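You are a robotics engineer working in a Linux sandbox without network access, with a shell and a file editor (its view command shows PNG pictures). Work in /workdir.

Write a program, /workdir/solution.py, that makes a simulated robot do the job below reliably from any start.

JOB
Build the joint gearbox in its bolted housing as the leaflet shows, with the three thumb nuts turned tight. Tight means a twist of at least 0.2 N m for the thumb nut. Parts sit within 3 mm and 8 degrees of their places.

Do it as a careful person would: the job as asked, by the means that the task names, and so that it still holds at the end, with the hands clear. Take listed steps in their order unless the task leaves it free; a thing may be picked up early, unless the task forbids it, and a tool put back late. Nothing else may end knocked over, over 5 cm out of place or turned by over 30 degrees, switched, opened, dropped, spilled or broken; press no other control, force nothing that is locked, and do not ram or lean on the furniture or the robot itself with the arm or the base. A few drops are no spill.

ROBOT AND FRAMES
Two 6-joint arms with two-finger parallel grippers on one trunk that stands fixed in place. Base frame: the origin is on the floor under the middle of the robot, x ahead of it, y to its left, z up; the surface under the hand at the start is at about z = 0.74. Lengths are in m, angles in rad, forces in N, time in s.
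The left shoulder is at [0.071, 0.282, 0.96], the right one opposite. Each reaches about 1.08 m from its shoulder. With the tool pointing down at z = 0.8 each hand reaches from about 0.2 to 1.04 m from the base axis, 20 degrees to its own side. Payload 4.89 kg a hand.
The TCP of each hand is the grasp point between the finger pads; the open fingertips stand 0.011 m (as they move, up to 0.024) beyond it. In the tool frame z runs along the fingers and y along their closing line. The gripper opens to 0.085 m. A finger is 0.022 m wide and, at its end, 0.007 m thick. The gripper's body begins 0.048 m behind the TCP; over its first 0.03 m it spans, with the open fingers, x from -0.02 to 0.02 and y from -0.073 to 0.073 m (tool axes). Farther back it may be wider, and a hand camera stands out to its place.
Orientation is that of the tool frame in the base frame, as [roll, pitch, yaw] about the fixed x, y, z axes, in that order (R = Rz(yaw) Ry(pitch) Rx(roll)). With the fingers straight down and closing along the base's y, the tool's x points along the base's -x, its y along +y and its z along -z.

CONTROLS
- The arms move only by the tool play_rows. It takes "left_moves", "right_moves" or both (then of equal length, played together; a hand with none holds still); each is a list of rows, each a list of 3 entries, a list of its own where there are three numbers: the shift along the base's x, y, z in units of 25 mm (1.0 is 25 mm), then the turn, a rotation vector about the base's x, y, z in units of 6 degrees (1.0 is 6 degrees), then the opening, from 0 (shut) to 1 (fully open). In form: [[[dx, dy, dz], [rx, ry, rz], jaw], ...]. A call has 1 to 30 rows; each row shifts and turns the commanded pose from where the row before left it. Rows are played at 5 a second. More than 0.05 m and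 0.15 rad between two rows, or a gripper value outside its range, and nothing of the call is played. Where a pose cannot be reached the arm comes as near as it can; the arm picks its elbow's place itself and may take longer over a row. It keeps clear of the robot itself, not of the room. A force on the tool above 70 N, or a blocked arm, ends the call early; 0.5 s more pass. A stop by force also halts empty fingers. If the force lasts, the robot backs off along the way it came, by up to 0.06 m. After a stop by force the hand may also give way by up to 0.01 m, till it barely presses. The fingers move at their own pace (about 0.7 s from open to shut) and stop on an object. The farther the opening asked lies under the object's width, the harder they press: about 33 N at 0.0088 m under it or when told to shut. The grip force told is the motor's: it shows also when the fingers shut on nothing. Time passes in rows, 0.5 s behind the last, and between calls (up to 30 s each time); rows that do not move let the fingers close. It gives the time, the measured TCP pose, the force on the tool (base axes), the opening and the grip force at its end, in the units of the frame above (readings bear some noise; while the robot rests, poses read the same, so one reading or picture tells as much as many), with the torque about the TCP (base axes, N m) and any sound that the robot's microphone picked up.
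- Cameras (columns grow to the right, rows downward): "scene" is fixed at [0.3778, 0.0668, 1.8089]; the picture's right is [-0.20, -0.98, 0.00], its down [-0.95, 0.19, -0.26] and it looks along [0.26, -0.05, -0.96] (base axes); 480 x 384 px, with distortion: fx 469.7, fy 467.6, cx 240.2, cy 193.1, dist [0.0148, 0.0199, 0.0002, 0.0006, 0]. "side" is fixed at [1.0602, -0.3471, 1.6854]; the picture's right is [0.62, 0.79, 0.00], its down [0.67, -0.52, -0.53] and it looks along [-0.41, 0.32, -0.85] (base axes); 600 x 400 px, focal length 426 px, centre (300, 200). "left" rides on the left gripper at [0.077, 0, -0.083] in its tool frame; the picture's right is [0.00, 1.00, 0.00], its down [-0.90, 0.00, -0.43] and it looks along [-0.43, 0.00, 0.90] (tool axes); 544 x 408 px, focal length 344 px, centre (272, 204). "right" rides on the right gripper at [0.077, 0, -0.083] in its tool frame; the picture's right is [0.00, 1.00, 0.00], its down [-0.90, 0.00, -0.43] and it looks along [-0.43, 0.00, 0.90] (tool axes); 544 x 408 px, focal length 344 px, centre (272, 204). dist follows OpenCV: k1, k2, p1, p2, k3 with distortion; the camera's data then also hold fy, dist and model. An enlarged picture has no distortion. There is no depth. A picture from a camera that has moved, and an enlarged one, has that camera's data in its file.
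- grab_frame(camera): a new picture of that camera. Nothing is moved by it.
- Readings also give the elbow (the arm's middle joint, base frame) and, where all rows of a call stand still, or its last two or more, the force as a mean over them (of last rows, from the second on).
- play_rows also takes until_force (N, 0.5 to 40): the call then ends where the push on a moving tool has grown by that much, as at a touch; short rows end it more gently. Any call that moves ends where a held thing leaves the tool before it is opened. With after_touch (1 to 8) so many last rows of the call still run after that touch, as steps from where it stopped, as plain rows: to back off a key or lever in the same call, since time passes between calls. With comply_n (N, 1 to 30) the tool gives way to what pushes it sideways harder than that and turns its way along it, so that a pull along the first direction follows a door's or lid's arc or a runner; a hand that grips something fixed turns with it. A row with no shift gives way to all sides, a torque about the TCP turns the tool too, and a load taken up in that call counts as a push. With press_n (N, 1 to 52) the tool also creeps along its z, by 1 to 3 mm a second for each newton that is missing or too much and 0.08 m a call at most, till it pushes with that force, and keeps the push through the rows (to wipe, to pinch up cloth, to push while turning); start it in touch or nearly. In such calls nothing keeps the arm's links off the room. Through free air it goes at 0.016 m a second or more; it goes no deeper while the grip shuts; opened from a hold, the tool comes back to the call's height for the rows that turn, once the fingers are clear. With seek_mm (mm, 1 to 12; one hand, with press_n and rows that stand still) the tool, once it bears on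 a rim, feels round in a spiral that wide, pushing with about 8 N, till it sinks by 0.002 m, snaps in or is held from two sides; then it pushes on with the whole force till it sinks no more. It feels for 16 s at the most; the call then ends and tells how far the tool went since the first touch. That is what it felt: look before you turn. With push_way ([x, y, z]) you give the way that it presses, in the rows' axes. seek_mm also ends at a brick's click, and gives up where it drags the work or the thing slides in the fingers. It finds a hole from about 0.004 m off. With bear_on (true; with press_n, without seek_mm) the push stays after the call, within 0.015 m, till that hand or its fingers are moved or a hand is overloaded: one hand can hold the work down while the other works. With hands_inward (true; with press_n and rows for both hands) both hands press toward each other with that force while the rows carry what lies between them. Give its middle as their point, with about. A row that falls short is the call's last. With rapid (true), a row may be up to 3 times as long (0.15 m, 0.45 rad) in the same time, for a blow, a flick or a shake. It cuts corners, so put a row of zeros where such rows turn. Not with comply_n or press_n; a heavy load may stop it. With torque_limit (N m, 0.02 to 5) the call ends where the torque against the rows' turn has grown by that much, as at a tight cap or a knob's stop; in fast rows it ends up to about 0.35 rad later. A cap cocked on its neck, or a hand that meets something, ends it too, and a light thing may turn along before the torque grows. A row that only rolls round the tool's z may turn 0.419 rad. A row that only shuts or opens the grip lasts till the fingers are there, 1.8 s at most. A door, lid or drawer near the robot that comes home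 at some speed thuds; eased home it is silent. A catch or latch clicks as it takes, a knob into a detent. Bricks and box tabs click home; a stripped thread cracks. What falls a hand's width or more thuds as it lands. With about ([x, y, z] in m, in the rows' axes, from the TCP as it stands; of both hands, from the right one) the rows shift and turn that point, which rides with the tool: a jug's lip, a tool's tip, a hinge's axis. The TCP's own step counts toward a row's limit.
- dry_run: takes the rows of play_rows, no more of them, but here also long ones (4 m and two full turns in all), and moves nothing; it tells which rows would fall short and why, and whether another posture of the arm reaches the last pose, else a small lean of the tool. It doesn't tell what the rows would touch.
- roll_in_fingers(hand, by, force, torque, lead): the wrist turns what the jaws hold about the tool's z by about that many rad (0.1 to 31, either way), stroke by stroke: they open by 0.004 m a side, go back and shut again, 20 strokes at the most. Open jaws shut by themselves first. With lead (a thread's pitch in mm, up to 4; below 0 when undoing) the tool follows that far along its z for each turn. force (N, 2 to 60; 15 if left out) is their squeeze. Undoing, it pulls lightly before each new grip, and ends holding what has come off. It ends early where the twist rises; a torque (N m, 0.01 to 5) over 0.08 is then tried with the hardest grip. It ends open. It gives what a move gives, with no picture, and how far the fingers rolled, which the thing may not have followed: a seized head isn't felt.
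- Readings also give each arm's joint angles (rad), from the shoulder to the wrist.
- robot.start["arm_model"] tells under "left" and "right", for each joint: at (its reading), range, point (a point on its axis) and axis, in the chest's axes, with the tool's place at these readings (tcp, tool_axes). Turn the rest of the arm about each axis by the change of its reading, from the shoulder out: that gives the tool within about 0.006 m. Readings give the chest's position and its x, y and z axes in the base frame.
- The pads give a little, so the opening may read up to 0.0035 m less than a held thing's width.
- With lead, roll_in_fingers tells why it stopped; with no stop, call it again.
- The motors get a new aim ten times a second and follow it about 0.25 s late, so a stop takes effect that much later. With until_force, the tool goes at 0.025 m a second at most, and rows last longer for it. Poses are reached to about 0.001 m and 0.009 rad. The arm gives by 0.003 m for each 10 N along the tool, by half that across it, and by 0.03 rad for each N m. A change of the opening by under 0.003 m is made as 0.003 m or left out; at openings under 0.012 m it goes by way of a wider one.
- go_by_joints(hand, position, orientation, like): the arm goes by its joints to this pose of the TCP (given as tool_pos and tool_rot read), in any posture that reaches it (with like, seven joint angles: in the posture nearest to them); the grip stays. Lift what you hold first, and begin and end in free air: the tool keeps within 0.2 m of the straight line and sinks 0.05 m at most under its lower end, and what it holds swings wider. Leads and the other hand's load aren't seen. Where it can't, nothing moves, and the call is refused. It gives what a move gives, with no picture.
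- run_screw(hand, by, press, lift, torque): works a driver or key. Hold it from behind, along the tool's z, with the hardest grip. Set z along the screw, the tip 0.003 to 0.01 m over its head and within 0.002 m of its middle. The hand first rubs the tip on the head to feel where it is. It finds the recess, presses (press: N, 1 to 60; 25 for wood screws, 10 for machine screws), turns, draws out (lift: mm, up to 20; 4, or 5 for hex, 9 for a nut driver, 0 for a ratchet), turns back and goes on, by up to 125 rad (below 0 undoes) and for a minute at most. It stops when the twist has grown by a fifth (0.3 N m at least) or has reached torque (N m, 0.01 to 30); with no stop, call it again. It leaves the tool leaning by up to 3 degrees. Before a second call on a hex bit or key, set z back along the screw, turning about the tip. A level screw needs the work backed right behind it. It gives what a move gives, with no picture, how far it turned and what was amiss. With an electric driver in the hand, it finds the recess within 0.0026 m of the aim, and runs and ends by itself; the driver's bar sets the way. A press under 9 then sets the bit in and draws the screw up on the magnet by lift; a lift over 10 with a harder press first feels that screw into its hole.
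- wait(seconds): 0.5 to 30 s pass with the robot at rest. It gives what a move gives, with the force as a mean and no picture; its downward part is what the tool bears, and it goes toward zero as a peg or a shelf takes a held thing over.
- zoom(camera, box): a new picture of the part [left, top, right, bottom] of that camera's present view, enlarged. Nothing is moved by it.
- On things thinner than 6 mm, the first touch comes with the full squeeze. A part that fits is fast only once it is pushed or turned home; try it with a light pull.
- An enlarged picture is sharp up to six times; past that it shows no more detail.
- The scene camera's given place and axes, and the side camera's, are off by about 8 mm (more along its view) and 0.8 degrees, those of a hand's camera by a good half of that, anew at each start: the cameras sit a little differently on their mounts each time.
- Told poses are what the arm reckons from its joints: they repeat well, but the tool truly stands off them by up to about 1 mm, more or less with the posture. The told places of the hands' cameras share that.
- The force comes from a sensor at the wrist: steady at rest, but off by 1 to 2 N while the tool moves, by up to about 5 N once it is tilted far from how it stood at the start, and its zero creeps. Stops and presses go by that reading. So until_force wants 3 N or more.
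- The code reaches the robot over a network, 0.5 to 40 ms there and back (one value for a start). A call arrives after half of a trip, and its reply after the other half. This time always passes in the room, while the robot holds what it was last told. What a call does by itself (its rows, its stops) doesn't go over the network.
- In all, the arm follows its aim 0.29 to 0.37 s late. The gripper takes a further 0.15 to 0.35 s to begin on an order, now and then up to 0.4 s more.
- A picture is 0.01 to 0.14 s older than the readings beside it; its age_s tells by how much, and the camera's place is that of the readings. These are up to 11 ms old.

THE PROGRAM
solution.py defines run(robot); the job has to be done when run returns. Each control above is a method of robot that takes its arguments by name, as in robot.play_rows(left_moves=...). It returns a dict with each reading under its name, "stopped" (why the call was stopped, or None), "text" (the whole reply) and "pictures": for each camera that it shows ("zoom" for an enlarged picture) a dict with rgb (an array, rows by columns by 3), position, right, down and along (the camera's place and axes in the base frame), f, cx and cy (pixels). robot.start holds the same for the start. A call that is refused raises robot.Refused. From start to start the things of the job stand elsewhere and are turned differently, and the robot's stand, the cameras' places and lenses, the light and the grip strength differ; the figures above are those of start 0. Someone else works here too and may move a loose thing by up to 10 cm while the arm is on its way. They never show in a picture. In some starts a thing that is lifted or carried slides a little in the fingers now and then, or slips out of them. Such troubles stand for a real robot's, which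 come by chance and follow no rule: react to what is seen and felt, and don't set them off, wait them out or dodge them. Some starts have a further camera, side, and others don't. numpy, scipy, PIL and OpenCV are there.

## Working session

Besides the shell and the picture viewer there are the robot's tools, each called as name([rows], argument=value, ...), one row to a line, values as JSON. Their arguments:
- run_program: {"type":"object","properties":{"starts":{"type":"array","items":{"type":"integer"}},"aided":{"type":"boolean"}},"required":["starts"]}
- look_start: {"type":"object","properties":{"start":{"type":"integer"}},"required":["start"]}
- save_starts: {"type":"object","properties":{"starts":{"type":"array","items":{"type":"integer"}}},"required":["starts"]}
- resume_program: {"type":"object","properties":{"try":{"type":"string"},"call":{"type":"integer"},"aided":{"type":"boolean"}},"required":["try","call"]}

Start 0 reads:
time: 0.0
left_tool_pos: [0.6897, 0.3365, 1.0196]
left_tool_rot: [3.141, 0.0, 3.14]
left_force: [0.0, 0.0, 0.0]
left_torque: [0.0, 0.0, 0.0]
left_width: 0.0853
left_gripper_force: 0.0
left_joint angles: [-0.08, 0.339, 0.0, 1.487, 1.827, 1.571, -0.082]
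left_elbow: [0.2021, 0.424, 1.3609]
right_tool_pos: [0.6369, -0.2691, 1.0929]
right_tool_rot: [3.142, 0.0, -3.141]
right_force: [0.0, 0.0, 0.0]
right_torque: [0.0, 0.0, 0.0]
right_width: 0.0853
right_gripper_force: 0.0
right_joint angles: [0.03, 0.216, 0.0, 1.457, 1.674, 1.571, 0.03]
right_elbow: [0.151, -0.41, 1.375]
chest position: [-0.0, -0.0001, 0.9601]
chest axes: [[1.0, 0.0, 0.0], [0.0, 1.0, 0.0], [0.0, 0.0, 1.0]]
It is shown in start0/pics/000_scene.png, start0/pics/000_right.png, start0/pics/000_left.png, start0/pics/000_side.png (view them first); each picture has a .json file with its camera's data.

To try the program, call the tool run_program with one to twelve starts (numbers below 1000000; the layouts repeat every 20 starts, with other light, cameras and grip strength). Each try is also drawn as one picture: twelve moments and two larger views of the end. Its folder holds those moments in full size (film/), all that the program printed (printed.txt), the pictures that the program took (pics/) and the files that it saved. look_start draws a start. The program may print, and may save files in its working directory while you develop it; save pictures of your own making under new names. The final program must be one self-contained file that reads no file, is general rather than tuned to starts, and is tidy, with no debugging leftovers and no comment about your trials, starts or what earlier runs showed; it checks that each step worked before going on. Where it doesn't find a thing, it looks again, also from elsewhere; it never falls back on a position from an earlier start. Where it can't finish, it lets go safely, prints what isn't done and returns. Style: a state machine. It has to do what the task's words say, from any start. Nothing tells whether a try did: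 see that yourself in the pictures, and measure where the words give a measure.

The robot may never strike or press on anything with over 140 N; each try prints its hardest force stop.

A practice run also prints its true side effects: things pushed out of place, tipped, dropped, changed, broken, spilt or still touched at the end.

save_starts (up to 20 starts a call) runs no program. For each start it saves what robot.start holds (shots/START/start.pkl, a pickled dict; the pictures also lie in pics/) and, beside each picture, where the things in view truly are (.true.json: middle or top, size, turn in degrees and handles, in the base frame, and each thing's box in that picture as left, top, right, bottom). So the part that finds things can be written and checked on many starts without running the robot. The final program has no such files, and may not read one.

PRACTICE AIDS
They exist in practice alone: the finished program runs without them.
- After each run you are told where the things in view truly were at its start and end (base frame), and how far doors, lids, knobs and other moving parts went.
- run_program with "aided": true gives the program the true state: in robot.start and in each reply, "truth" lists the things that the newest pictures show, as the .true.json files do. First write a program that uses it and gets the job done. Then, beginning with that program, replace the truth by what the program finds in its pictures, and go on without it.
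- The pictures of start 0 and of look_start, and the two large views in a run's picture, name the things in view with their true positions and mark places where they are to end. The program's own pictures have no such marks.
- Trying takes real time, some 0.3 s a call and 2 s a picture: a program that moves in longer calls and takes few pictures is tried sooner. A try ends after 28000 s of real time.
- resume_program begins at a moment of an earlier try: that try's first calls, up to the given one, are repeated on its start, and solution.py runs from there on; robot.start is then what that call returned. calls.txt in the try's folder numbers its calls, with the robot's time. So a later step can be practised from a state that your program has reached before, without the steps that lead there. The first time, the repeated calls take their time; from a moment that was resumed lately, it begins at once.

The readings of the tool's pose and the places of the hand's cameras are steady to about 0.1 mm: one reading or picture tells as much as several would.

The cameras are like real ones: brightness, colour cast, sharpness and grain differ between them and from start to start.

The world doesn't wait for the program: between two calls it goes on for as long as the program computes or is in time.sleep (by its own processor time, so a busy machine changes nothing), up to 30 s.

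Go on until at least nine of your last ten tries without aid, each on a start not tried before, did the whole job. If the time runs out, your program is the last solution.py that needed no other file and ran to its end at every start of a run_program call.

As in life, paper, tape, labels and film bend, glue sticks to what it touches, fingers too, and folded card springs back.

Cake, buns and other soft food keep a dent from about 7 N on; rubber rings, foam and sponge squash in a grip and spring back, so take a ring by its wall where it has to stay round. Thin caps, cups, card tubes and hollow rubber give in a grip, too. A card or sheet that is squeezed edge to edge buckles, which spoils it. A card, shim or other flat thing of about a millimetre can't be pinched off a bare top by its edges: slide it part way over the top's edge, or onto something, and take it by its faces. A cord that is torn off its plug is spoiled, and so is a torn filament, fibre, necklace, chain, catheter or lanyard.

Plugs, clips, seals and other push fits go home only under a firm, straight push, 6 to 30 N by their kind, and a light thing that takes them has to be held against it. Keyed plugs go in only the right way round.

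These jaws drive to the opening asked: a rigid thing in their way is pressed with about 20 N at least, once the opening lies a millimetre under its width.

```bash
cd /workdir; ls -laR . | head -100; nproc; free -g; python3 --version; pip list 2>/dev/null
```

```text
.:
total 16
drwxr-xr-x  4 agent agent 4096 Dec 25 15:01 .
drwxr-xr-x 22 root  root  4096 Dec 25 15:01 ..
drwxr-xr-x  2 agent agent 4096 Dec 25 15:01 pics
drwxr-xr-x  3 agent agent 4096 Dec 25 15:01 start0

./pics:
total 8
drwxr-xr-x 2 agent agent 4096 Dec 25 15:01 .
drwxr-xr-x 4 agent agent 4096 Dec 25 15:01 ..

./start0:
total 12
drwxr-xr-x 3 agent agent 4096 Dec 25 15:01 .
drwxr-xr-x 4 agent agent 4096 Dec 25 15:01 ..
drwxr-xr-x 2 agent agent 4096 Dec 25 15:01 pics

./start0/pics:
total 1268
drwxr-xr-x 2 agent agent   4096 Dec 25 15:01 .
drwxr-xr-x 3 agent agent   4096 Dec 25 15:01 ..
-rw-r--r-- 1 agent agent    192 Jan  1  1970 000_left.json
-rw-r--r-- 1 agent agent 333244 Jan  1  1970 000_left.png
-rw-r--r-- 1 agent agent    196 Jan  1  1970 000_right.json
-rw-r--r-- 1 agent agent 279443 Jan  1  1970 000_right.png
-rw-r--r-- 1 agent agent    276 Jan  1  1970 000_scene.json
-rw-r--r-- 1 agent agent 306297 Jan  1  1970 000_scene.png
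-rw-r--r-- 1 agent agent    196 Jan  1  1970 000_side.json
-rw-r--r-- 1 agent agent 348133 Jan  1  1970 000_side.png
2
               total        used        free      shared  buff/cache   available
Mem:               3           0           3           0           0           3
Swap:              0           0           0
Python 3.13.15
```

View /workdir/start0/pics/000_scene.png

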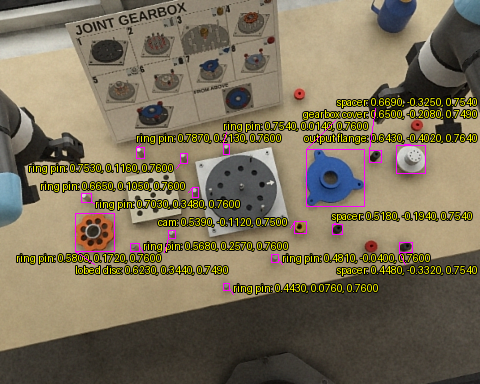

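View /workdir/start0/pics/000_right.png

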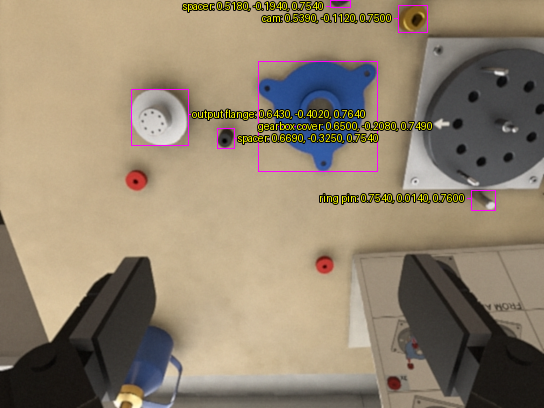

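View /workdir/start0/pics/000_left.png

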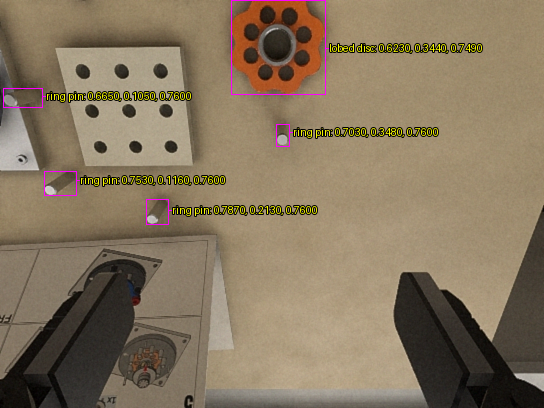

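View /workdir/start0/pics/000_side.png

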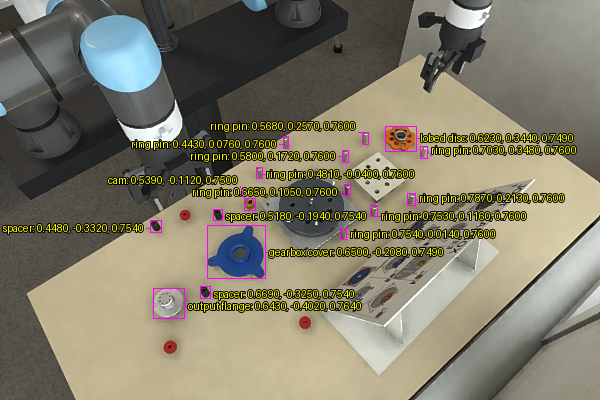

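save_starts(starts=[0,1,2,3,4,5,6,7,8,9,10,11,12,13,14,15,16,17,18,19])

```text
shots/0: start.pkl, pics/000_scene.true.json, pics/000_right.true.json, pics/000_left.true.json, pics/000_side.true.json
shots/1: start.pkl, pics/000_scene.true.json, pics/000_right.true.json, pics/000_left.true.json, pics/000_side.true.json
shots/2: start.pkl, pics/000_scene.true.json, pics/000_right.true.json, pics/000_left.true.json, pics/000_side.true.json
shots/3: start.pkl, pics/000_scene.true.json, pics/000_right.true.json, pics/000_left.true.json, pics/000_side.true.json
shots/4: start.pkl, pics/000_scene.true.json, pics/000_right.true.json, pics/000_left.true.json, pics/000_side.true.json
shots/5: start.pkl, pics/000_scene.true.json, pics/000_right.true.json, pics/000_left.true.json, pics/000_side.true.json
shots/6: start.pkl, pics/000_scene.true.json, pics/000_right.true.json, pics/000_left.true.json, pics/000_side.true.json
shots/7: start.pkl, pics/000_scene.true.json, pics/000_right.true.json, pics/000_left.true.json, pics/000_side.true.json
shots/8: start.pkl, pics/000_scene.true.json, pics/000_right.true.json, pics/000_left.true.json, pics/000_side.true.json
shots/9: start.pkl, pics/000_scene.true.json, pics/000_right.true.json, pics/000_left.true.json, pics/000_side.true.json
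shots/10: start.pkl, pics/000_scene.true.json, pics/000_right.true.json, pics/000_left.true.json, pics/000_side.true.json
shots/11: start.pkl, pics/000_scene.true.json, pics/000_right.true.json, pics/000_left.true.json, pics/000_side.true.json
shots/12: start.pkl, pics/000_scene.true.json, pics/000_right.true.json, pics/000_left.true.json, pics/000_side.true.json
shots/13: start.pkl, pics/000_scene.true.json, pics/000_right.true.json, pics/000_left.true.json, pics/000_side.true.json
shots/14: start.pkl, pics/000_scene.true.json, pics/000_right.true.json, pics/000_left.true.json, pics/000_side.true.json
shots/15: start.pkl, pics/000_scene.true.json, pics/000_right.true.json, pics/000_left.true.json, pics/000_side.true.json
shots/16: start.pkl, pics/000_scene.true.json, pics/000_right.true.json, pics/000_left.true.json, pics/000_side.true.json
shots/17: start.pkl, pics/000_scene.true.json, pics/000_right.true.json, pics/000_left.true.json, pics/000_side.true.json
shots/18: start.pkl, pics/000_scene.true.json, pics/000_right.true.json, pics/000_left.true.json, pics/000_side.true.json
shots/19: start.pkl, pics/000_scene.true.json, pics/000_right.true.json, pics/000_left.true.json, pics/000_side.true.json
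```

```bash
cd /workdir; cat start0/pics/*.json; python3 -c "
import numpy, scipy, cv2, PIL; print(numpy.__version__, scipy.__version__, cv2.__version__, PIL.__version__)"; python3 -c "import matplotlib"; python3 -c "import sklearn"; python3 -c "import torch"; which gcc g++
```

```text
{"position": [0.6137, 0.3367, 1.1031], "right": [0.0018, 1.0, 0.0013], "down": [0.9018, -0.0022, 0.432], "along": [0.432, 0.0003, -0.9018], "f": 344.5, "cx": 272.0, "cy": 204.0, "age_s": 0.05}{"position": [0.5605, -0.2689, 1.1761], "right": [0.0006, 1.0, 0.0003], "down": [0.9022, -0.0006, 0.4312], "along": [0.4312, 0.0001, -0.9022], "f": 344.5, "cx": 272.0, "cy": 204.0, "age_s": 0.041}{"position": [0.3778, 0.0668, 1.8089], "right": [-0.1956, -0.9807, 0.0], "down": [-0.9459, 0.1887, -0.2639], "along": [0.2588, -0.0516, -0.9645], "f": 469.7, "cx": 240.2, "cy": 193.1, "fy": 467.6, "dist": [0.0148, 0.0199, 0.0002, 0.0006, 0], "model": "radial", "age_s": 0.056}{"position": [1.0602, -0.3471, 1.6854], "right": [0.617, 0.787, 0.0], "down": [0.6694, -0.5248, -0.5257], "along": [-0.4138, 0.3244, -0.8506], "f": 425.7, "cx": 300.0, "cy": 200.0, "age_s": 0.052}2.3.5 1.16.1 4.12.0 12.3.0Traceback (most recent call last):
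  File "<string>", line 1, in <module>
    import matplotlib
ModuleNotFoundError: No module named 'matplotlib'
Traceback (most recent call last):
  File "<string>", line 1, in <module>
    import sklearn
ModuleNotFoundError: No module named 'sklearn'
Traceback (most recent call last):
  File "<string>", line 1, in <module>
    import torch
ModuleNotFoundError: No module named 'torch'
which: no gcc in (/usr/local/sbin:/usr/local/bin:/usr/sbin:/usr/bin:/sbin:/bin)
which: no g++ in (/usr/local/sbin:/usr/local/bin:/usr/sbin:/usr/bin:/sbin:/bin)
```

```bash
cd /workdir; ls shots/0 shots/0/pics; cat shots/0/pics/000_scene.true.json; echo; python3 -c "
import pickle
s=pickle.load(open('shots/0/start.pkl','rb'))
for k,v in s.items():
    if k=='pictures':
        for c,p in v.items():
            print(c,{a:(b if a!='rgb' else b.shape) for a,b in p.items()})
    else: print(k,repr(v))
"
```

```text
shots/0:
pics
start.pkl

shots/0/pics:
000_left.json
000_left.png
000_left.true.json
000_right.json
000_right.png
000_right.true.json
000_scene.json
000_scene.png
000_scene.true.json
000_side.json
000_side.png
000_side.true.json
{"time_s": 0.0, "things": [{"name": "ring pin", "centre": [0.787, 0.213, 0.76], "size": [0.012, 0.012, 0.04], "yaw": 29.0, "tilt": 0, "foot_top_z": [0.74, 0.779], "box": [136, 147, 144, 158]}, {"name": "ring pin", "centre": [0.568, 0.257, 0.76], "size": [0.012, 0.012, 0.04], "yaw": -90.0, "tilt": 0, "foot_top_z": [0.74, 0.779], "box": [130, 243, 139, 251]}, {"name": "ring pin", "centre": [0.481, -0.04, 0.76], "size": [0.012, 0.012, 0.04], "yaw": 114.0, "tilt": 0, "foot_top_z": [0.74, 0.779], "box": [271, 254, 278, 262]}, {"name": "ring pin", "centre": [0.443, 0.076, 0.76], "size": [0.012, 0.012, 0.04], "yaw": 147.0, "tilt": 0, "foot_top_z": [0.74, 0.779], "box":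 [223, 283, 229, 290]}, {"name": "ring pin", "centre": [0.665, 0.105, 0.76], "size": [0.012, 0.012, 0.04], "yaw": -1.0, "tilt": 0, "foot_top_z": [0.74, 0.779], "box": [192, 187, 198, 197]}, {"name": "ring pin", "centre": [0.753, 0.116, 0.76], "size": [0.012, 0.012, 0.04], "yaw": 57.0, "tilt": 0, "foot_top_z": [0.74, 0.779], "box": [180, 153, 187, 163]}, {"name": "ring pin", "centre": [0.754, 0.014, 0.76], "size": [0.012, 0.012, 0.04], "yaw": 117.0, "tilt": 0, "foot_top_z": [0.74, 0.779], "box": [223, 144, 229, 154]}, {"name": "ring pin", "centre": [0.58, 0.172, 0.76], "size": [0.012, 0.012, 0.04], "yaw": -147.0, "tilt": 0, "foot_top_z": [0.74, 0.779], "box": [168, 230, 175, 238]}, {"name": "ring pin", "centre": [0.703, 0.348, 0.76], "size": [0.012, 0.012, 0.04], "yaw": -87.0, "tilt": 0, "foot_top_z": [0.74, 0.779], "box": [81, 193, 91, 202]}, {"name": "cam", "centre": [0.539, -0.112, 0.75], "size": [0.025, 0.025, 0.02], "yaw": -124.0, "tilt": 0, "foot_top_z": [0.74, 0.76], "box": [294, 221, 306, 233]}, {"name": "lobed disc", "centre": [0.623, 0.344, 0.749], "size": [0.084, 0.084, 0.019], "yaw": 177.0, "tilt": 0, "foot_top_z": [0.74, 0.759], "box": [75, 213, 114, 251]}, {"name": "output flange", "centre": [0.643, -0.402, 0.764], "size": [0.066, 0.066, 0.048], "yaw": -98.0, "tilt": 0, "foot_top_z": [0.74, 0.788], "box": [396, 145, 425, 173]}, {"name": "gearbox cover", "centre": [0.65, -0.208, 0.749], "size": [0.136, 0.141, 0.017], "yaw": -172.0, "tilt": 0, "foot_top_z": [0.74, 0.757], "box": [306, 149, 364, 206]}, {"name": "spacer", "centre": [0.518, -0.194, 0.754], "size": [0.018, 0.017, 0.028], "yaw": 18.0, "tilt": 0, "foot_top_z": [0.74, 0.768], "box": [332, 224, 342, 234]}, {"name": "spacer", "centre": [0.448, -0.332, 0.754], "size": [0.018, 0.017, 0.028], "yaw": -4.0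, "tilt": 0, "foot_top_z": [0.74, 0.768], "box": [399, 242, 412, 252]}, {"name": "spacer", "centre": [0.669, -0.325, 0.754], "size": [0.018, 0.017, 0.028], "yaw": -123.0, "tilt": 0, "foot_top_z": [0.74, 0.768], "box": [369, 150, 381, 162]}]}
stopped None
text 'time: 0.0\nleft_tool_pos: [0.6897, 0.3365, 1.0196]\nleft_tool_rot: [3.141, 0.0, 3.14]\nleft_force: [0.0, 0.0, 0.0]\nleft_torque: [0.0, 0.0, 0.0]\nleft_width: 0.0853\nleft_gripper_force: 0.0\nleft_joint angles: [-0.08, 0.339, 0.0, 1.487, 1.827, 1.571, -0.082]\nleft_elbow: [0.2021, 0.424, 1.3609]\nright_tool_pos: [0.6369, -0.2691, 1.0929]\nright_tool_rot: [3.142, 0.0, -3.141]\nright_force: [0.0, 0.0, 0.0]\nright_torque: [0.0, 0.0, 0.0]\nright_width: 0.0853\nright_gripper_force: 0.0\nright_joint angles: [0.03, 0.216, 0.0, 1.457, 1.674, 1.571, 0.03]\nright_elbow: [0.151, -0.41, 1.375]\nchest position: [-0.0, -0.0001, 0.9601]\nchest axes: [[1.0, 0.0, 0.0], [0.0, 1.0, 0.0], [0.0, 0.0, 1.0]]'
time 0.0
left_tool_pos [0.6897, 0.3365, 1.0196]
left_tool_rot [3.141, 0.0, 3.14]
left_force [0.0, 0.0, 0.0]
left_torque [0.0, 0.0, 0.0]
left_width 0.0853
left_gripper_force 0.0
left_joint angles [-0.08, 0.339, 0.0, 1.487, 1.827, 1.571, -0.082]
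left_elbow [0.2021, 0.424, 1.3609]
right_tool_pos [0.6369, -0.2691, 1.0929]
right_tool_rot [3.142, 0.0, -3.141]
right_force [0.0, 0.0, 0.0]
right_torque [0.0, 0.0, 0.0]
right_width 0.0853
right_gripper_force 0.0
right_joint angles [0.03, 0.216, 0.0, 1.457, 1.674, 1.571, 0.03]
right_elbow [0.151, -0.41, 1.375]
chest position [-0.0, -0.0001, 0.9601]
chest axes [[1.0, 0.0, 0.0], [0.0, 1.0, 0.0], [0.0, 0.0, 1.0]]
scene {'position': array([0.3778, 0.0668, 1.8089]), 'right': array([-0.1956, -0.9807,  0.    ]), 'down': array([-0.9459,  0.1887, -0.2639]), 'along': array([ 0.2588, -0.0516, -0.9645]), 'f': 469.7, 'cx': 240.2, 'cy': 193.1, 'fy': 467.6, 'dist': array([0.0148, 0.0199, 0.0002, 0.0006, 0.    ]), 'model': 'radial', 'age_s': 0.056, 'rgb': (384, 480, 3)}
right {'position': array([ 0.5605, -0.2689,  1.1761]), 'right': array([6.e-04, 1.e+00, 3.e-04]), 'down': array([ 9.022e-01, -6.000e-04,  4.312e-01]), 'along': array([ 4.312e-01,  1.000e-04, -9.022e-01]), 'f': 344.5, 'cx': 272.0, 'cy': 204.0, 'age_s': 0.041, 'rgb': (408, 544, 3)}
left {'position': array([0.6137, 0.3367, 1.1031]), 'right': array([0.0018, 1.    , 0.0013]), 'down': array([ 0.9018, -0.0022,  0.432 ]), 'along': array([ 4.320e-01,  3.000e-04, -9.018e-01]), 'f': 344.5, 'cx': 272.0, 'cy': 204.0, 'age_s': 0.05, 'rgb': (408, 544, 3)}
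side {'position': array([ 1.0602, -0.3471,  1.6854]), 'right': array([0.617, 0.787, 0.   ]), 'down': array([ 0.6694, -0.5248, -0.5257]), 'along': array([-0.4138,  0.3244, -0.8506]), 'f': 425.7, 'cx': 300.0, 'cy': 200.0, 'age_s': 0.052, 'rgb': (400, 600, 3)}
arm_model {'left': {'at': [-0.08011, 0.33929, 0.0, 1.48737, 1.82753, 1.57149, -0.08151], 'range': [[-2.96706, 2.96706], [-1.65806, 1.95477], [0.0, 0.0], [0.03491, 2.86234], [-1.15192, 4.76475], [-2.96706, 2.96706], [-3.05433, 3.05433]], 'point': [[0.06, 0.42, 0.0], [0.0711, 0.2824, 0.0], [0.0711, 0.2824, 0.0], [0.2016, 0.4243, 0.4008], [0.5796, 0.4547, 0.3016], [0.5898, 0.3281, 0.3016], [0.6895, 0.3362, 0.2017]], 'axis': [[0.0, 0.0, -1.0], [-0.0801, 0.9968, 0.0], [0.0, 0.0, 0.0], [-0.0801, 0.9968, 0.0], [0.0801, -0.9968, 0.0], [0.9968, 0.0801, 0.0009], [-0.0008, -0.0008, 1.0]], 'slides': [False, False, False, False, False, False, False], 'tcp': [0.6896, 0.3363, 0.0596], 'tool_axes': [[-1.0, 0.0014, -0.0008], [0.0014, 1.0, 0.0008], [0.0008, 0.0008, -1.0]]}, 'right': {'at': [0.02932, 0.21642, 0.0, 1.457, 1.67325, 1.57115, 0.02967], 'range': [[-2.96706, 2.96706], [-1.65806, 1.95477], [0.0, 0.0], [0.03491, 2.86234], [-1.15192, 4.76475], [-2.96706, 2.96706], [-3.05433, 3.05433]], 'point': [[0.06, -0.42, 0.0], [0.056, -0.2821, 0.0], [0.056, -0.2821, 0.0], [0.151, -0.4103, 0.4151], [0.5408, -0.3989, 0.375], [0.5371, -0.2719, 0.375], [0.637, -0.269, 0.2749]], 'axis': [[0.0, 0.0, 1.0], [-0.0293, 0.9996, 0.0], [0.0, 0.0, 0.0], [-0.0293, 0.9996, 0.0], [0.0293, -0.9996, 0.0], [-0.9996, -0.0293, 0.0002], [-0.0001, -0.0003, -1.0]], 'slides': [False, False, False, False, False, False, False], 'tcp': [0.637, -0.2691, 0.1329], 'tool_axes': [[-1.0, 0.0004, 0.0001], [0.0004, 1.0, -0.0003], [-0.0001, -0.0003, -1.0]]}}
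```

```bash
cd /workdir; python3 -c "
from PIL import Image
for g in range(2):
  W=Image.new('RGB',(480*4,384*3))
  for i in range(12):
    n=g*12+i
    if n<20:
      W.paste(Image.open(f'shots/{n}/pics/000_scene.png'),((i%4)*480,(i//4)*384))
  W.save(f'/tmp/m{g}.png')
"
```

```text
(no output)
```

View /tmp/m0.png

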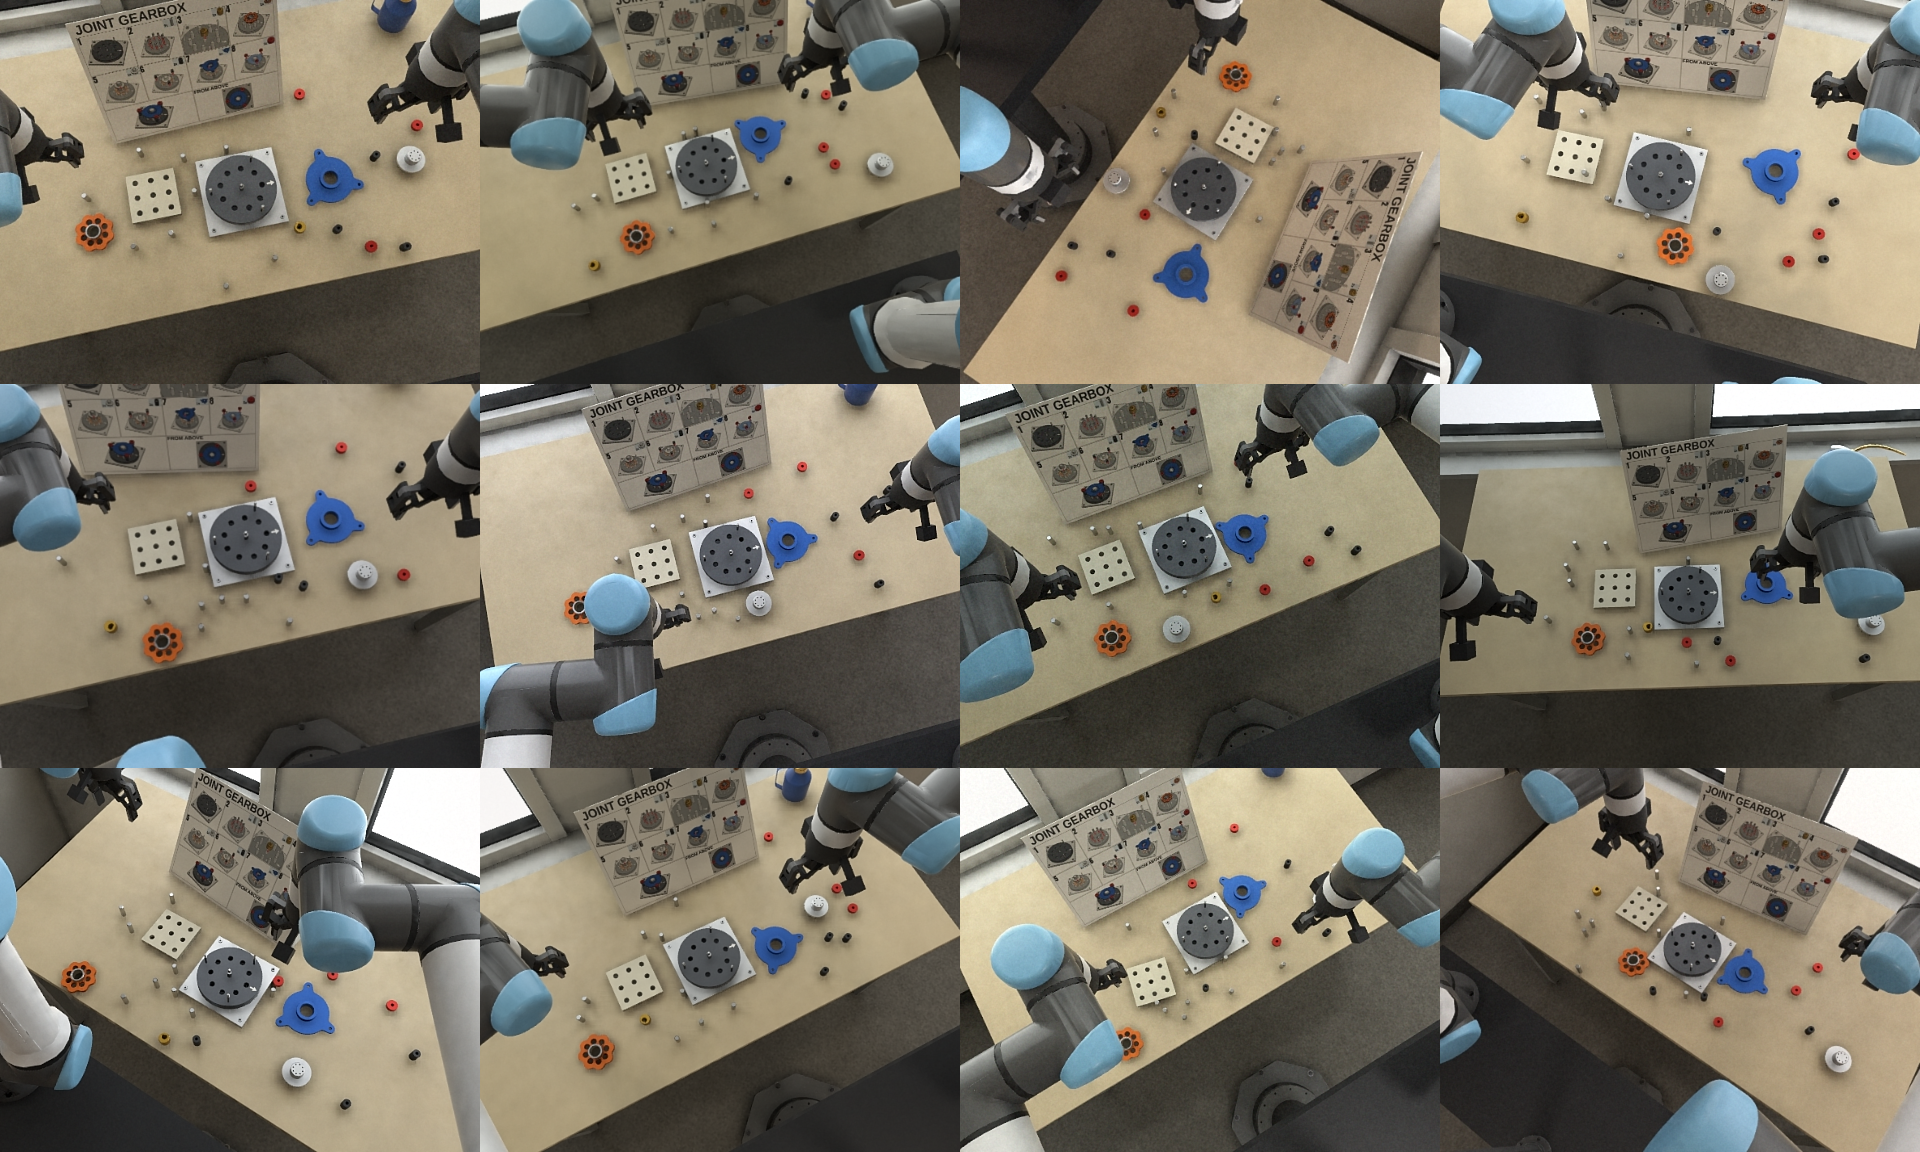

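View /tmp/m1.png

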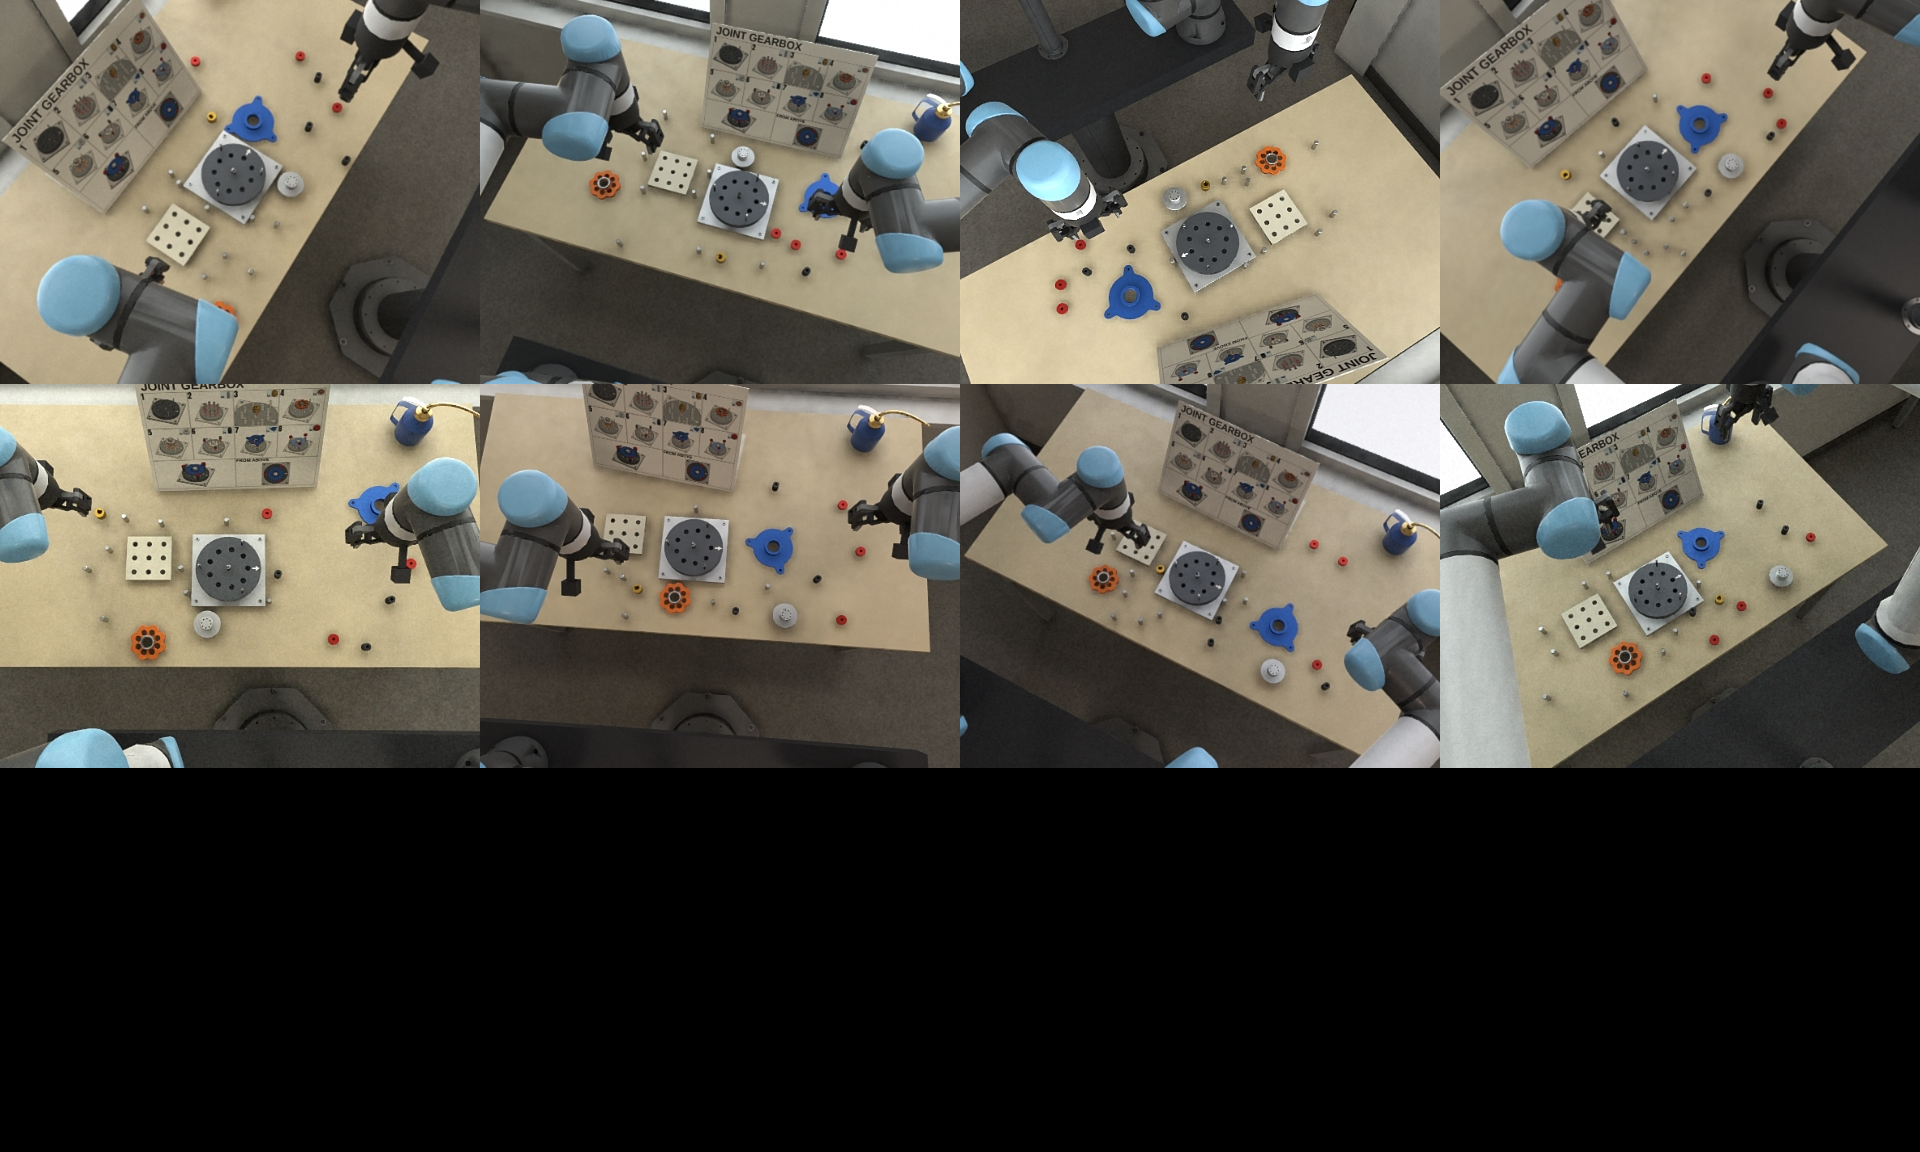

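```bash
cd /workdir; cat > solution.py <<'EOF'
import numpy as np
from PIL import Image
def save(r, name):
    for c,p in r["pictures"].items():
        print(name, c, p["rgb"].shape, {k:v for k,v in p.items() if k!='rgb'})
def run(robot):
    print([k for k in robot.start])
    print(dir(robot))
    for t in robot.start.get("truth", []): print(t)
    for i,b in enumerate([[60,0,300,150],[70,10,180,90],[170,0,280,80],[85,55,195,135],[180,35,290,115],[190,140,295,240],[65,200,125,260],[300,140,370,210],[380,115,440,180],[285,210,355,245]]):
        r=robot.zoom(camera="scene", box=b)
        save(r,f"z{i}")
    print(r["text"])
    print([k for k in r])
    r=robot.play_rows(left_moves=[[[0,0,0],[0,0,0],1.0]])
    print(r["text"]); print([k for k in r]); print(list(r["pictures"]))
EOF
```

```text
(no output)
```

run_program(starts=[0], aided=true)

```text
start 0: the program ran to its end; ended at 1 s after 11 calls; force stops 0; side effects: none; picture: runs/002_start0/film.png
truly, at the start (base frame, m): ring pin middle [0.787, 0.213, 0.76], turned 29.0 degrees; ring pin middle [0.568, 0.257, 0.76], turned -90.0 degrees; ring pin middle [0.481, -0.04, 0.76], turned 114.0 degrees; ring pin middle [0.443, 0.076, 0.76], turned 147.0 degrees; ring pin middle [0.665, 0.105, 0.76], turned -1.0 degrees; ring pin middle [0.753, 0.116, 0.76], turned 57.0 degrees; ring pin middle [0.754, 0.014, 0.76], turned 117.0 degrees; ring pin middle [0.58, 0.172, 0.76], turned -147.0 degrees; ring pin middle [0.703, 0.348, 0.76], turned -87.0 degrees; cam middle [0.539, -0.112, 0.75], turned -124.0 degrees; lobed disc middle [0.623, 0.344, 0.749], turned 177.0 degrees; output flange middle [0.643, -0.402, 0.764], turned -98.0 degrees; gearbox cover middle [0.65, -0.208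, 0.749], turned -172.0 degrees; spacer middle [0.518, -0.194, 0.754], turned 18.0 degrees; spacer middle [0.448, -0.332, 0.754], turned -4.0 degrees; spacer middle [0.669, -0.325, 0.754], turned -123.0 degrees
truly, at the end (base frame, m): ring pin middle [0.787, 0.213, 0.76], turned 29.0 degrees; ring pin middle [0.568, 0.257, 0.76], turned -90.0 degrees; ring pin middle [0.481, -0.04, 0.76], turned 114.0 degrees; ring pin middle [0.443, 0.076, 0.76], turned 147.0 degrees; ring pin middle [0.665, 0.105, 0.76], turned -1.0 degrees; ring pin middle [0.753, 0.116, 0.76], turned 57.0 degrees; ring pin middle [0.754, 0.014, 0.76], turned 117.0 degrees; ring pin middle [0.58, 0.172, 0.76], turned -147.0 degrees; ring pin middle [0.703, 0.348, 0.76], turned -87.0 degrees; cam middle [0.539, -0.112, 0.75], turned -124.0 degrees; lobed disc middle [0.623, 0.344, 0.749], turned 177.0 degrees; output flange middle [0.643, -0.402, 0.764], turned -98.0 degrees; gearbox cover middle [0.65, -0.208, 0.749], turned -172.0 degrees; spacer middle [0.518, -0.194, 0.754], turned 18.0 degrees; spacer middle [0.448, -0.332, 0.754], turned -4.0 degrees; spacer middle [0.669, -0.325, 0.754], turned -123.0 degrees
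645]), 'f': 1795.9, 'cx': 231.1, 'cy': 203.8, 'age_s': 0.035}
z6 zoom (384, 480, 3) {'position': array([0.3778, 0.0668, 1.8089]), 'right': array([-0.1956, -0.9807,  0.    ]), 'down': array([-0.9459,  0.1887, -0.2639]), 'along': array([ 0.2588, -0.0516, -0.9645]), 'f': 2995.6, 'cx': 1164.5, 'cy': -43.9, 'age_s': 0.055}
z7 zoom (384, 480, 3) {'position': array([0.3778, 0.0668, 1.8089]), 'right': array([-0.1956, -0.9807,  0.    ]), 'down': array([-0.9459,  0.1887, -0.2639]), 'along': array([ 0.2588, -0.0516, -0.9645]), 'f': 2564.7, 'cx': -276.9, 'cy': 291.1, 'age_s': 0.051}
z8 zoom (384, 480, 3) {'position': array([0.3778, 0.0668, 1.8089]), 'right': array([-0.1956, -0.9807,  0.    ]), 'down': array([-0.9459,  0.1887, -0.2639]), 'along': array([ 0.2588, -0.0516, -0.9645]), 'f': 2768.6, 'cx': -757.5, 'cy': 461.2, 'age_s': 0.038}
z9 zoom (384, 480, 3) {'position': array([0.3778, 0.0668, 1.8089]), 'right': array([-0.1956, -0.9807,  0.    ]), 'down': array([-0.9459,  0.1887, -0.2639]), 'along': array([ 0.2588, -0.0516, -0.9645]), 'f': 3224.4, 'cx': -307.3, 'cy': -45.1, 'age_s': 0.024}
6.86 times; it has an f, cx and cy of its own
['stopped', 'text', '6.86 times; it has an f, cx and cy of its own', 'truth', 'pictures']
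time: 1.2
left_tool_pos: [0.6897, 0.3365, 1.0196]
left_tool_rot: [3.141, 0.0, 3.14]
left_force: [-0.1, 0.3, -0.1]
left_mean force: [-0.03, 0.2, 0.0]
left_torque: [-0.04, -0.02, 0.0]
left_width: 0.0853
left_gripper_force: 0.0
left_joint angles: [-0.08, 0.339, 0.0, 1.487, 1.827, 1.571, -0.082]
left_elbow: [0.2021, 0.424, 1.3609]
right_tool_pos: [0.6369, -0.2691, 1.0929]
right_tool_rot: [3.142, 0.0, -3.141]
right_force: [-0.1, -0.1, 0.0]
right_mean force: [0.0, 0.0, 0.03]
right_torque: [0.02, -0.01, 0.0]
right_width: 0.0853
right_gripper_force: 0.2
right_joint angles: [0.03, 0.216, 0.0, 1.457, 1.674, 1.571, 0.03]
right_elbow: [0.151, -0.41, 1.375]
left joints allow a turn about the tool's z of: [2.967, -3.142]
chest position: [-0.0, -0.0001, 0.9601]
chest axes: [[1.0, 0.0, 0.0], [0.0, 1.0, 0.0], [0.0, 0.0, 1.0]]
['stopped', 'text', 'time', 'left_tool_pos', 'left_tool_rot', 'left_force', 'left_mean force', 'left_torque', 'left_width', 'left_gripper_force', 'left_joint angles', 'left_elbow', 'right_tool_pos', 'right_tool_rot', 'right_force', 'right_mean force', 'right_torque', 'right_width', 'right_gripper_force', 'right_joint angles', 'right_elbow', "left joints allow a turn about the tool's z of", 'chest position', 'chest axes', 'truth', 'pictures']
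[]
```

```bash
cd /workdir; ls runs/002_start0 runs/002_start0/*/; cat runs/002_start0/calls.txt; head -c 3000 runs/002_start0/printed.txt; python3 -c "
from PIL import Image
import glob
fs=sorted(glob.glob('runs/002_start0/pics/*zoom*.png'))
print(fs)
W=Image.new('RGB',(480*4,384*3))
for i,f in enumerate(fs): W.paste(Image.open(f),((i%4)*480,(i//4)*384))
W.save('/tmp/m.png')
"
```

```text
runs/002_start0:
calls.txt
film
film.png
pics
printed.txt
solution.py

runs/002_start0/film/:
00_0s.png
01_0s.png
02_0s.png
03_0s.png
04_0s.png
05_0s.png
06_1s.png
07_1s.png
08_1s.png
09_1s.png
10_1s.png
11_1s.png

runs/002_start0/pics/:
000_left.json
000_left.png
000_right.json
000_right.png
000_scene.json
000_scene.png
000_side.json
000_side.png
001_zoom.json
001_zoom.png
002_zoom.json
002_zoom.png
003_zoom.json
003_zoom.png
004_zoom.json
004_zoom.png
005_zoom.json
005_zoom.png
006_zoom.json
006_zoom.png
007_zoom.json
007_zoom.png
008_zoom.json
008_zoom.png
009_zoom.json
009_zoom.png
010_zoom.json
010_zoom.png
1 0.1 s zoom
2 0.1 s zoom
3 0.1 s zoom
4 0.1 s zoom
5 0.2 s zoom
6 0.2 s zoom
7 0.2 s zoom
8 0.2 s zoom
9 0.2 s zoom
10 0.3 s zoom
11 1.2 s play_rows
['stopped', 'text', 'time', 'left_tool_pos', 'left_tool_rot', 'left_force', 'left_torque', 'left_width', 'left_gripper_force', 'left_joint angles', 'left_elbow', 'right_tool_pos', 'right_tool_rot', 'right_force', 'right_torque', 'right_width', 'right_gripper_force', 'right_joint angles', 'right_elbow', 'chest position', 'chest axes', 'truth', 'pictures', 'arm_model']
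['Refused', '__class__', '__delattr__', '__dict__', '__dir__', '__doc__', '__eq__', '__firstlineno__', '__format__', '__ge__', '__getattr__', '__getattribute__', '__getstate__', '__gt__', '__hash__', '__init__', '__init_subclass__', '__le__', '__lt__', '__module__', '__ne__', '__new__', '__reduce__', '__reduce_ex__', '__repr__', '__setattr__', '__sizeof__', '__static_attributes__', '__str__', '__subclasshook__', '__weakref__', '_answer', '_n', 'start']
{'name': 'ring pin', 'centre': [0.787, 0.213, 0.76], 'size': [0.012, 0.012, 0.04], 'yaw': 29.0, 'tilt': 0, 'foot_top_z': [0.74, 0.779]}
{'name': 'ring pin', 'centre': [0.568, 0.257, 0.76], 'size': [0.012, 0.012, 0.04], 'yaw': -90.0, 'tilt': 0, 'foot_top_z': [0.74, 0.779]}
{'name': 'ring pin', 'centre': [0.481, -0.04, 0.76], 'size': [0.012, 0.012, 0.04], 'yaw': 114.0, 'tilt': 0, 'foot_top_z': [0.74, 0.779]}
{'name': 'ring pin', 'centre': [0.443, 0.076, 0.76], 'size': [0.012, 0.012, 0.04], 'yaw': 147.0, 'tilt': 0, 'foot_top_z': [0.74, 0.779]}
{'name': 'ring pin', 'centre': [0.665, 0.105, 0.76], 'size': [0.012, 0.012, 0.04], 'yaw': -1.0, 'tilt': 0, 'foot_top_z': [0.74, 0.779]}
{'name': 'ring pin', 'centre': [0.753, 0.116, 0.76], 'size': [0.012, 0.012, 0.04], 'yaw': 57.0, 'tilt': 0, 'foot_top_z': [0.74, 0.779]}
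{'name': 'ring pin', 'centre': [0.754, 0.014, 0.76], 'size': [0.012, 0.012, 0.04], 'yaw': 117.0, 'tilt': 0, 'foot_top_z': [0.74, 0.779]}
{'name': 'ring pin', 'centre': [0.58, 0.172, 0.76], 'size': [0.012, 0.012, 0.04], 'yaw': -147.0, 'tilt': 0, 'foot_top_z': [0.74, 0.779]}
{'name': 'ring pin', 'centre': [0.703, 0.348, 0.76], 'size': [0.012, 0.012, 0.04], 'yaw': -87.0, 'tilt': 0, 'foot_top_z': [0.74, 0.779]}
{'name': 'cam', 'centre': [0.539, -0.112, 0.75], 'size': [0.025, 0.025, 0.02], 'yaw': -124.0, 'tilt': 0, 'foot_top_z': [0.74, 0.76]}
{'name': 'lobed disc', 'centre': [0.623, 0.344, 0.749], 'size': [0.084, 0.084, 0.019], 'yaw': 177.0, 'tilt': 0, 'foot_top_z': [0.74, 0.759]}
{'name': 'output flange', 'centre': [0.643, -0.402, 0.764], 'size': [0.066, 0.066, 0.048], 'yaw': -98.0, 'tilt': 0, 'foot_top_z': [0.74, 0.788]}
{'name': 'gearbox cover', 'centre': [0.65, -0.208, 0.749], 'size': [0.136, 0.141, 0.017], 'yaw': -172.0, 'tilt': 0, 'foot_top_z': [0.74, 0.757]}
{'name': 'spacer', 'centre': [0.518, -0.194, 0.754], 'size': [0.018, 0.017, 0.028], 'yaw': 18.0, 'tilt': 0, 'foot_top_z': [0.74, 0.768]}
{'name': 'spacer', 'centre': [0.448, -0.332, 0.754], 'size': [0.018, 0.017, 0.028], 'yaw': -4.0, 'tilt': 0, 'foot_top_z': [0.74, 0.768]}
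{'name': 'spacer', 'centre': [0.669, -0.325, 0.754], 'size': [0.018, 0.017, 0.028], 'yaw': -123.0, 'tilt'['runs/002_start0/pics/001_zoom.png', 'runs/002_start0/pics/002_zoom.png', 'runs/002_start0/pics/003_zoom.png', 'runs/002_start0/pics/004_zoom.png', 'runs/002_start0/pics/005_zoom.png', 'runs/002_start0/pics/006_zoom.png', 'runs/002_start0/pics/007_zoom.png', 'runs/002_start0/pics/008_zoom.png', 'runs/002_start0/pics/009_zoom.png', 'runs/002_start0/pics/010_zoom.png']
```

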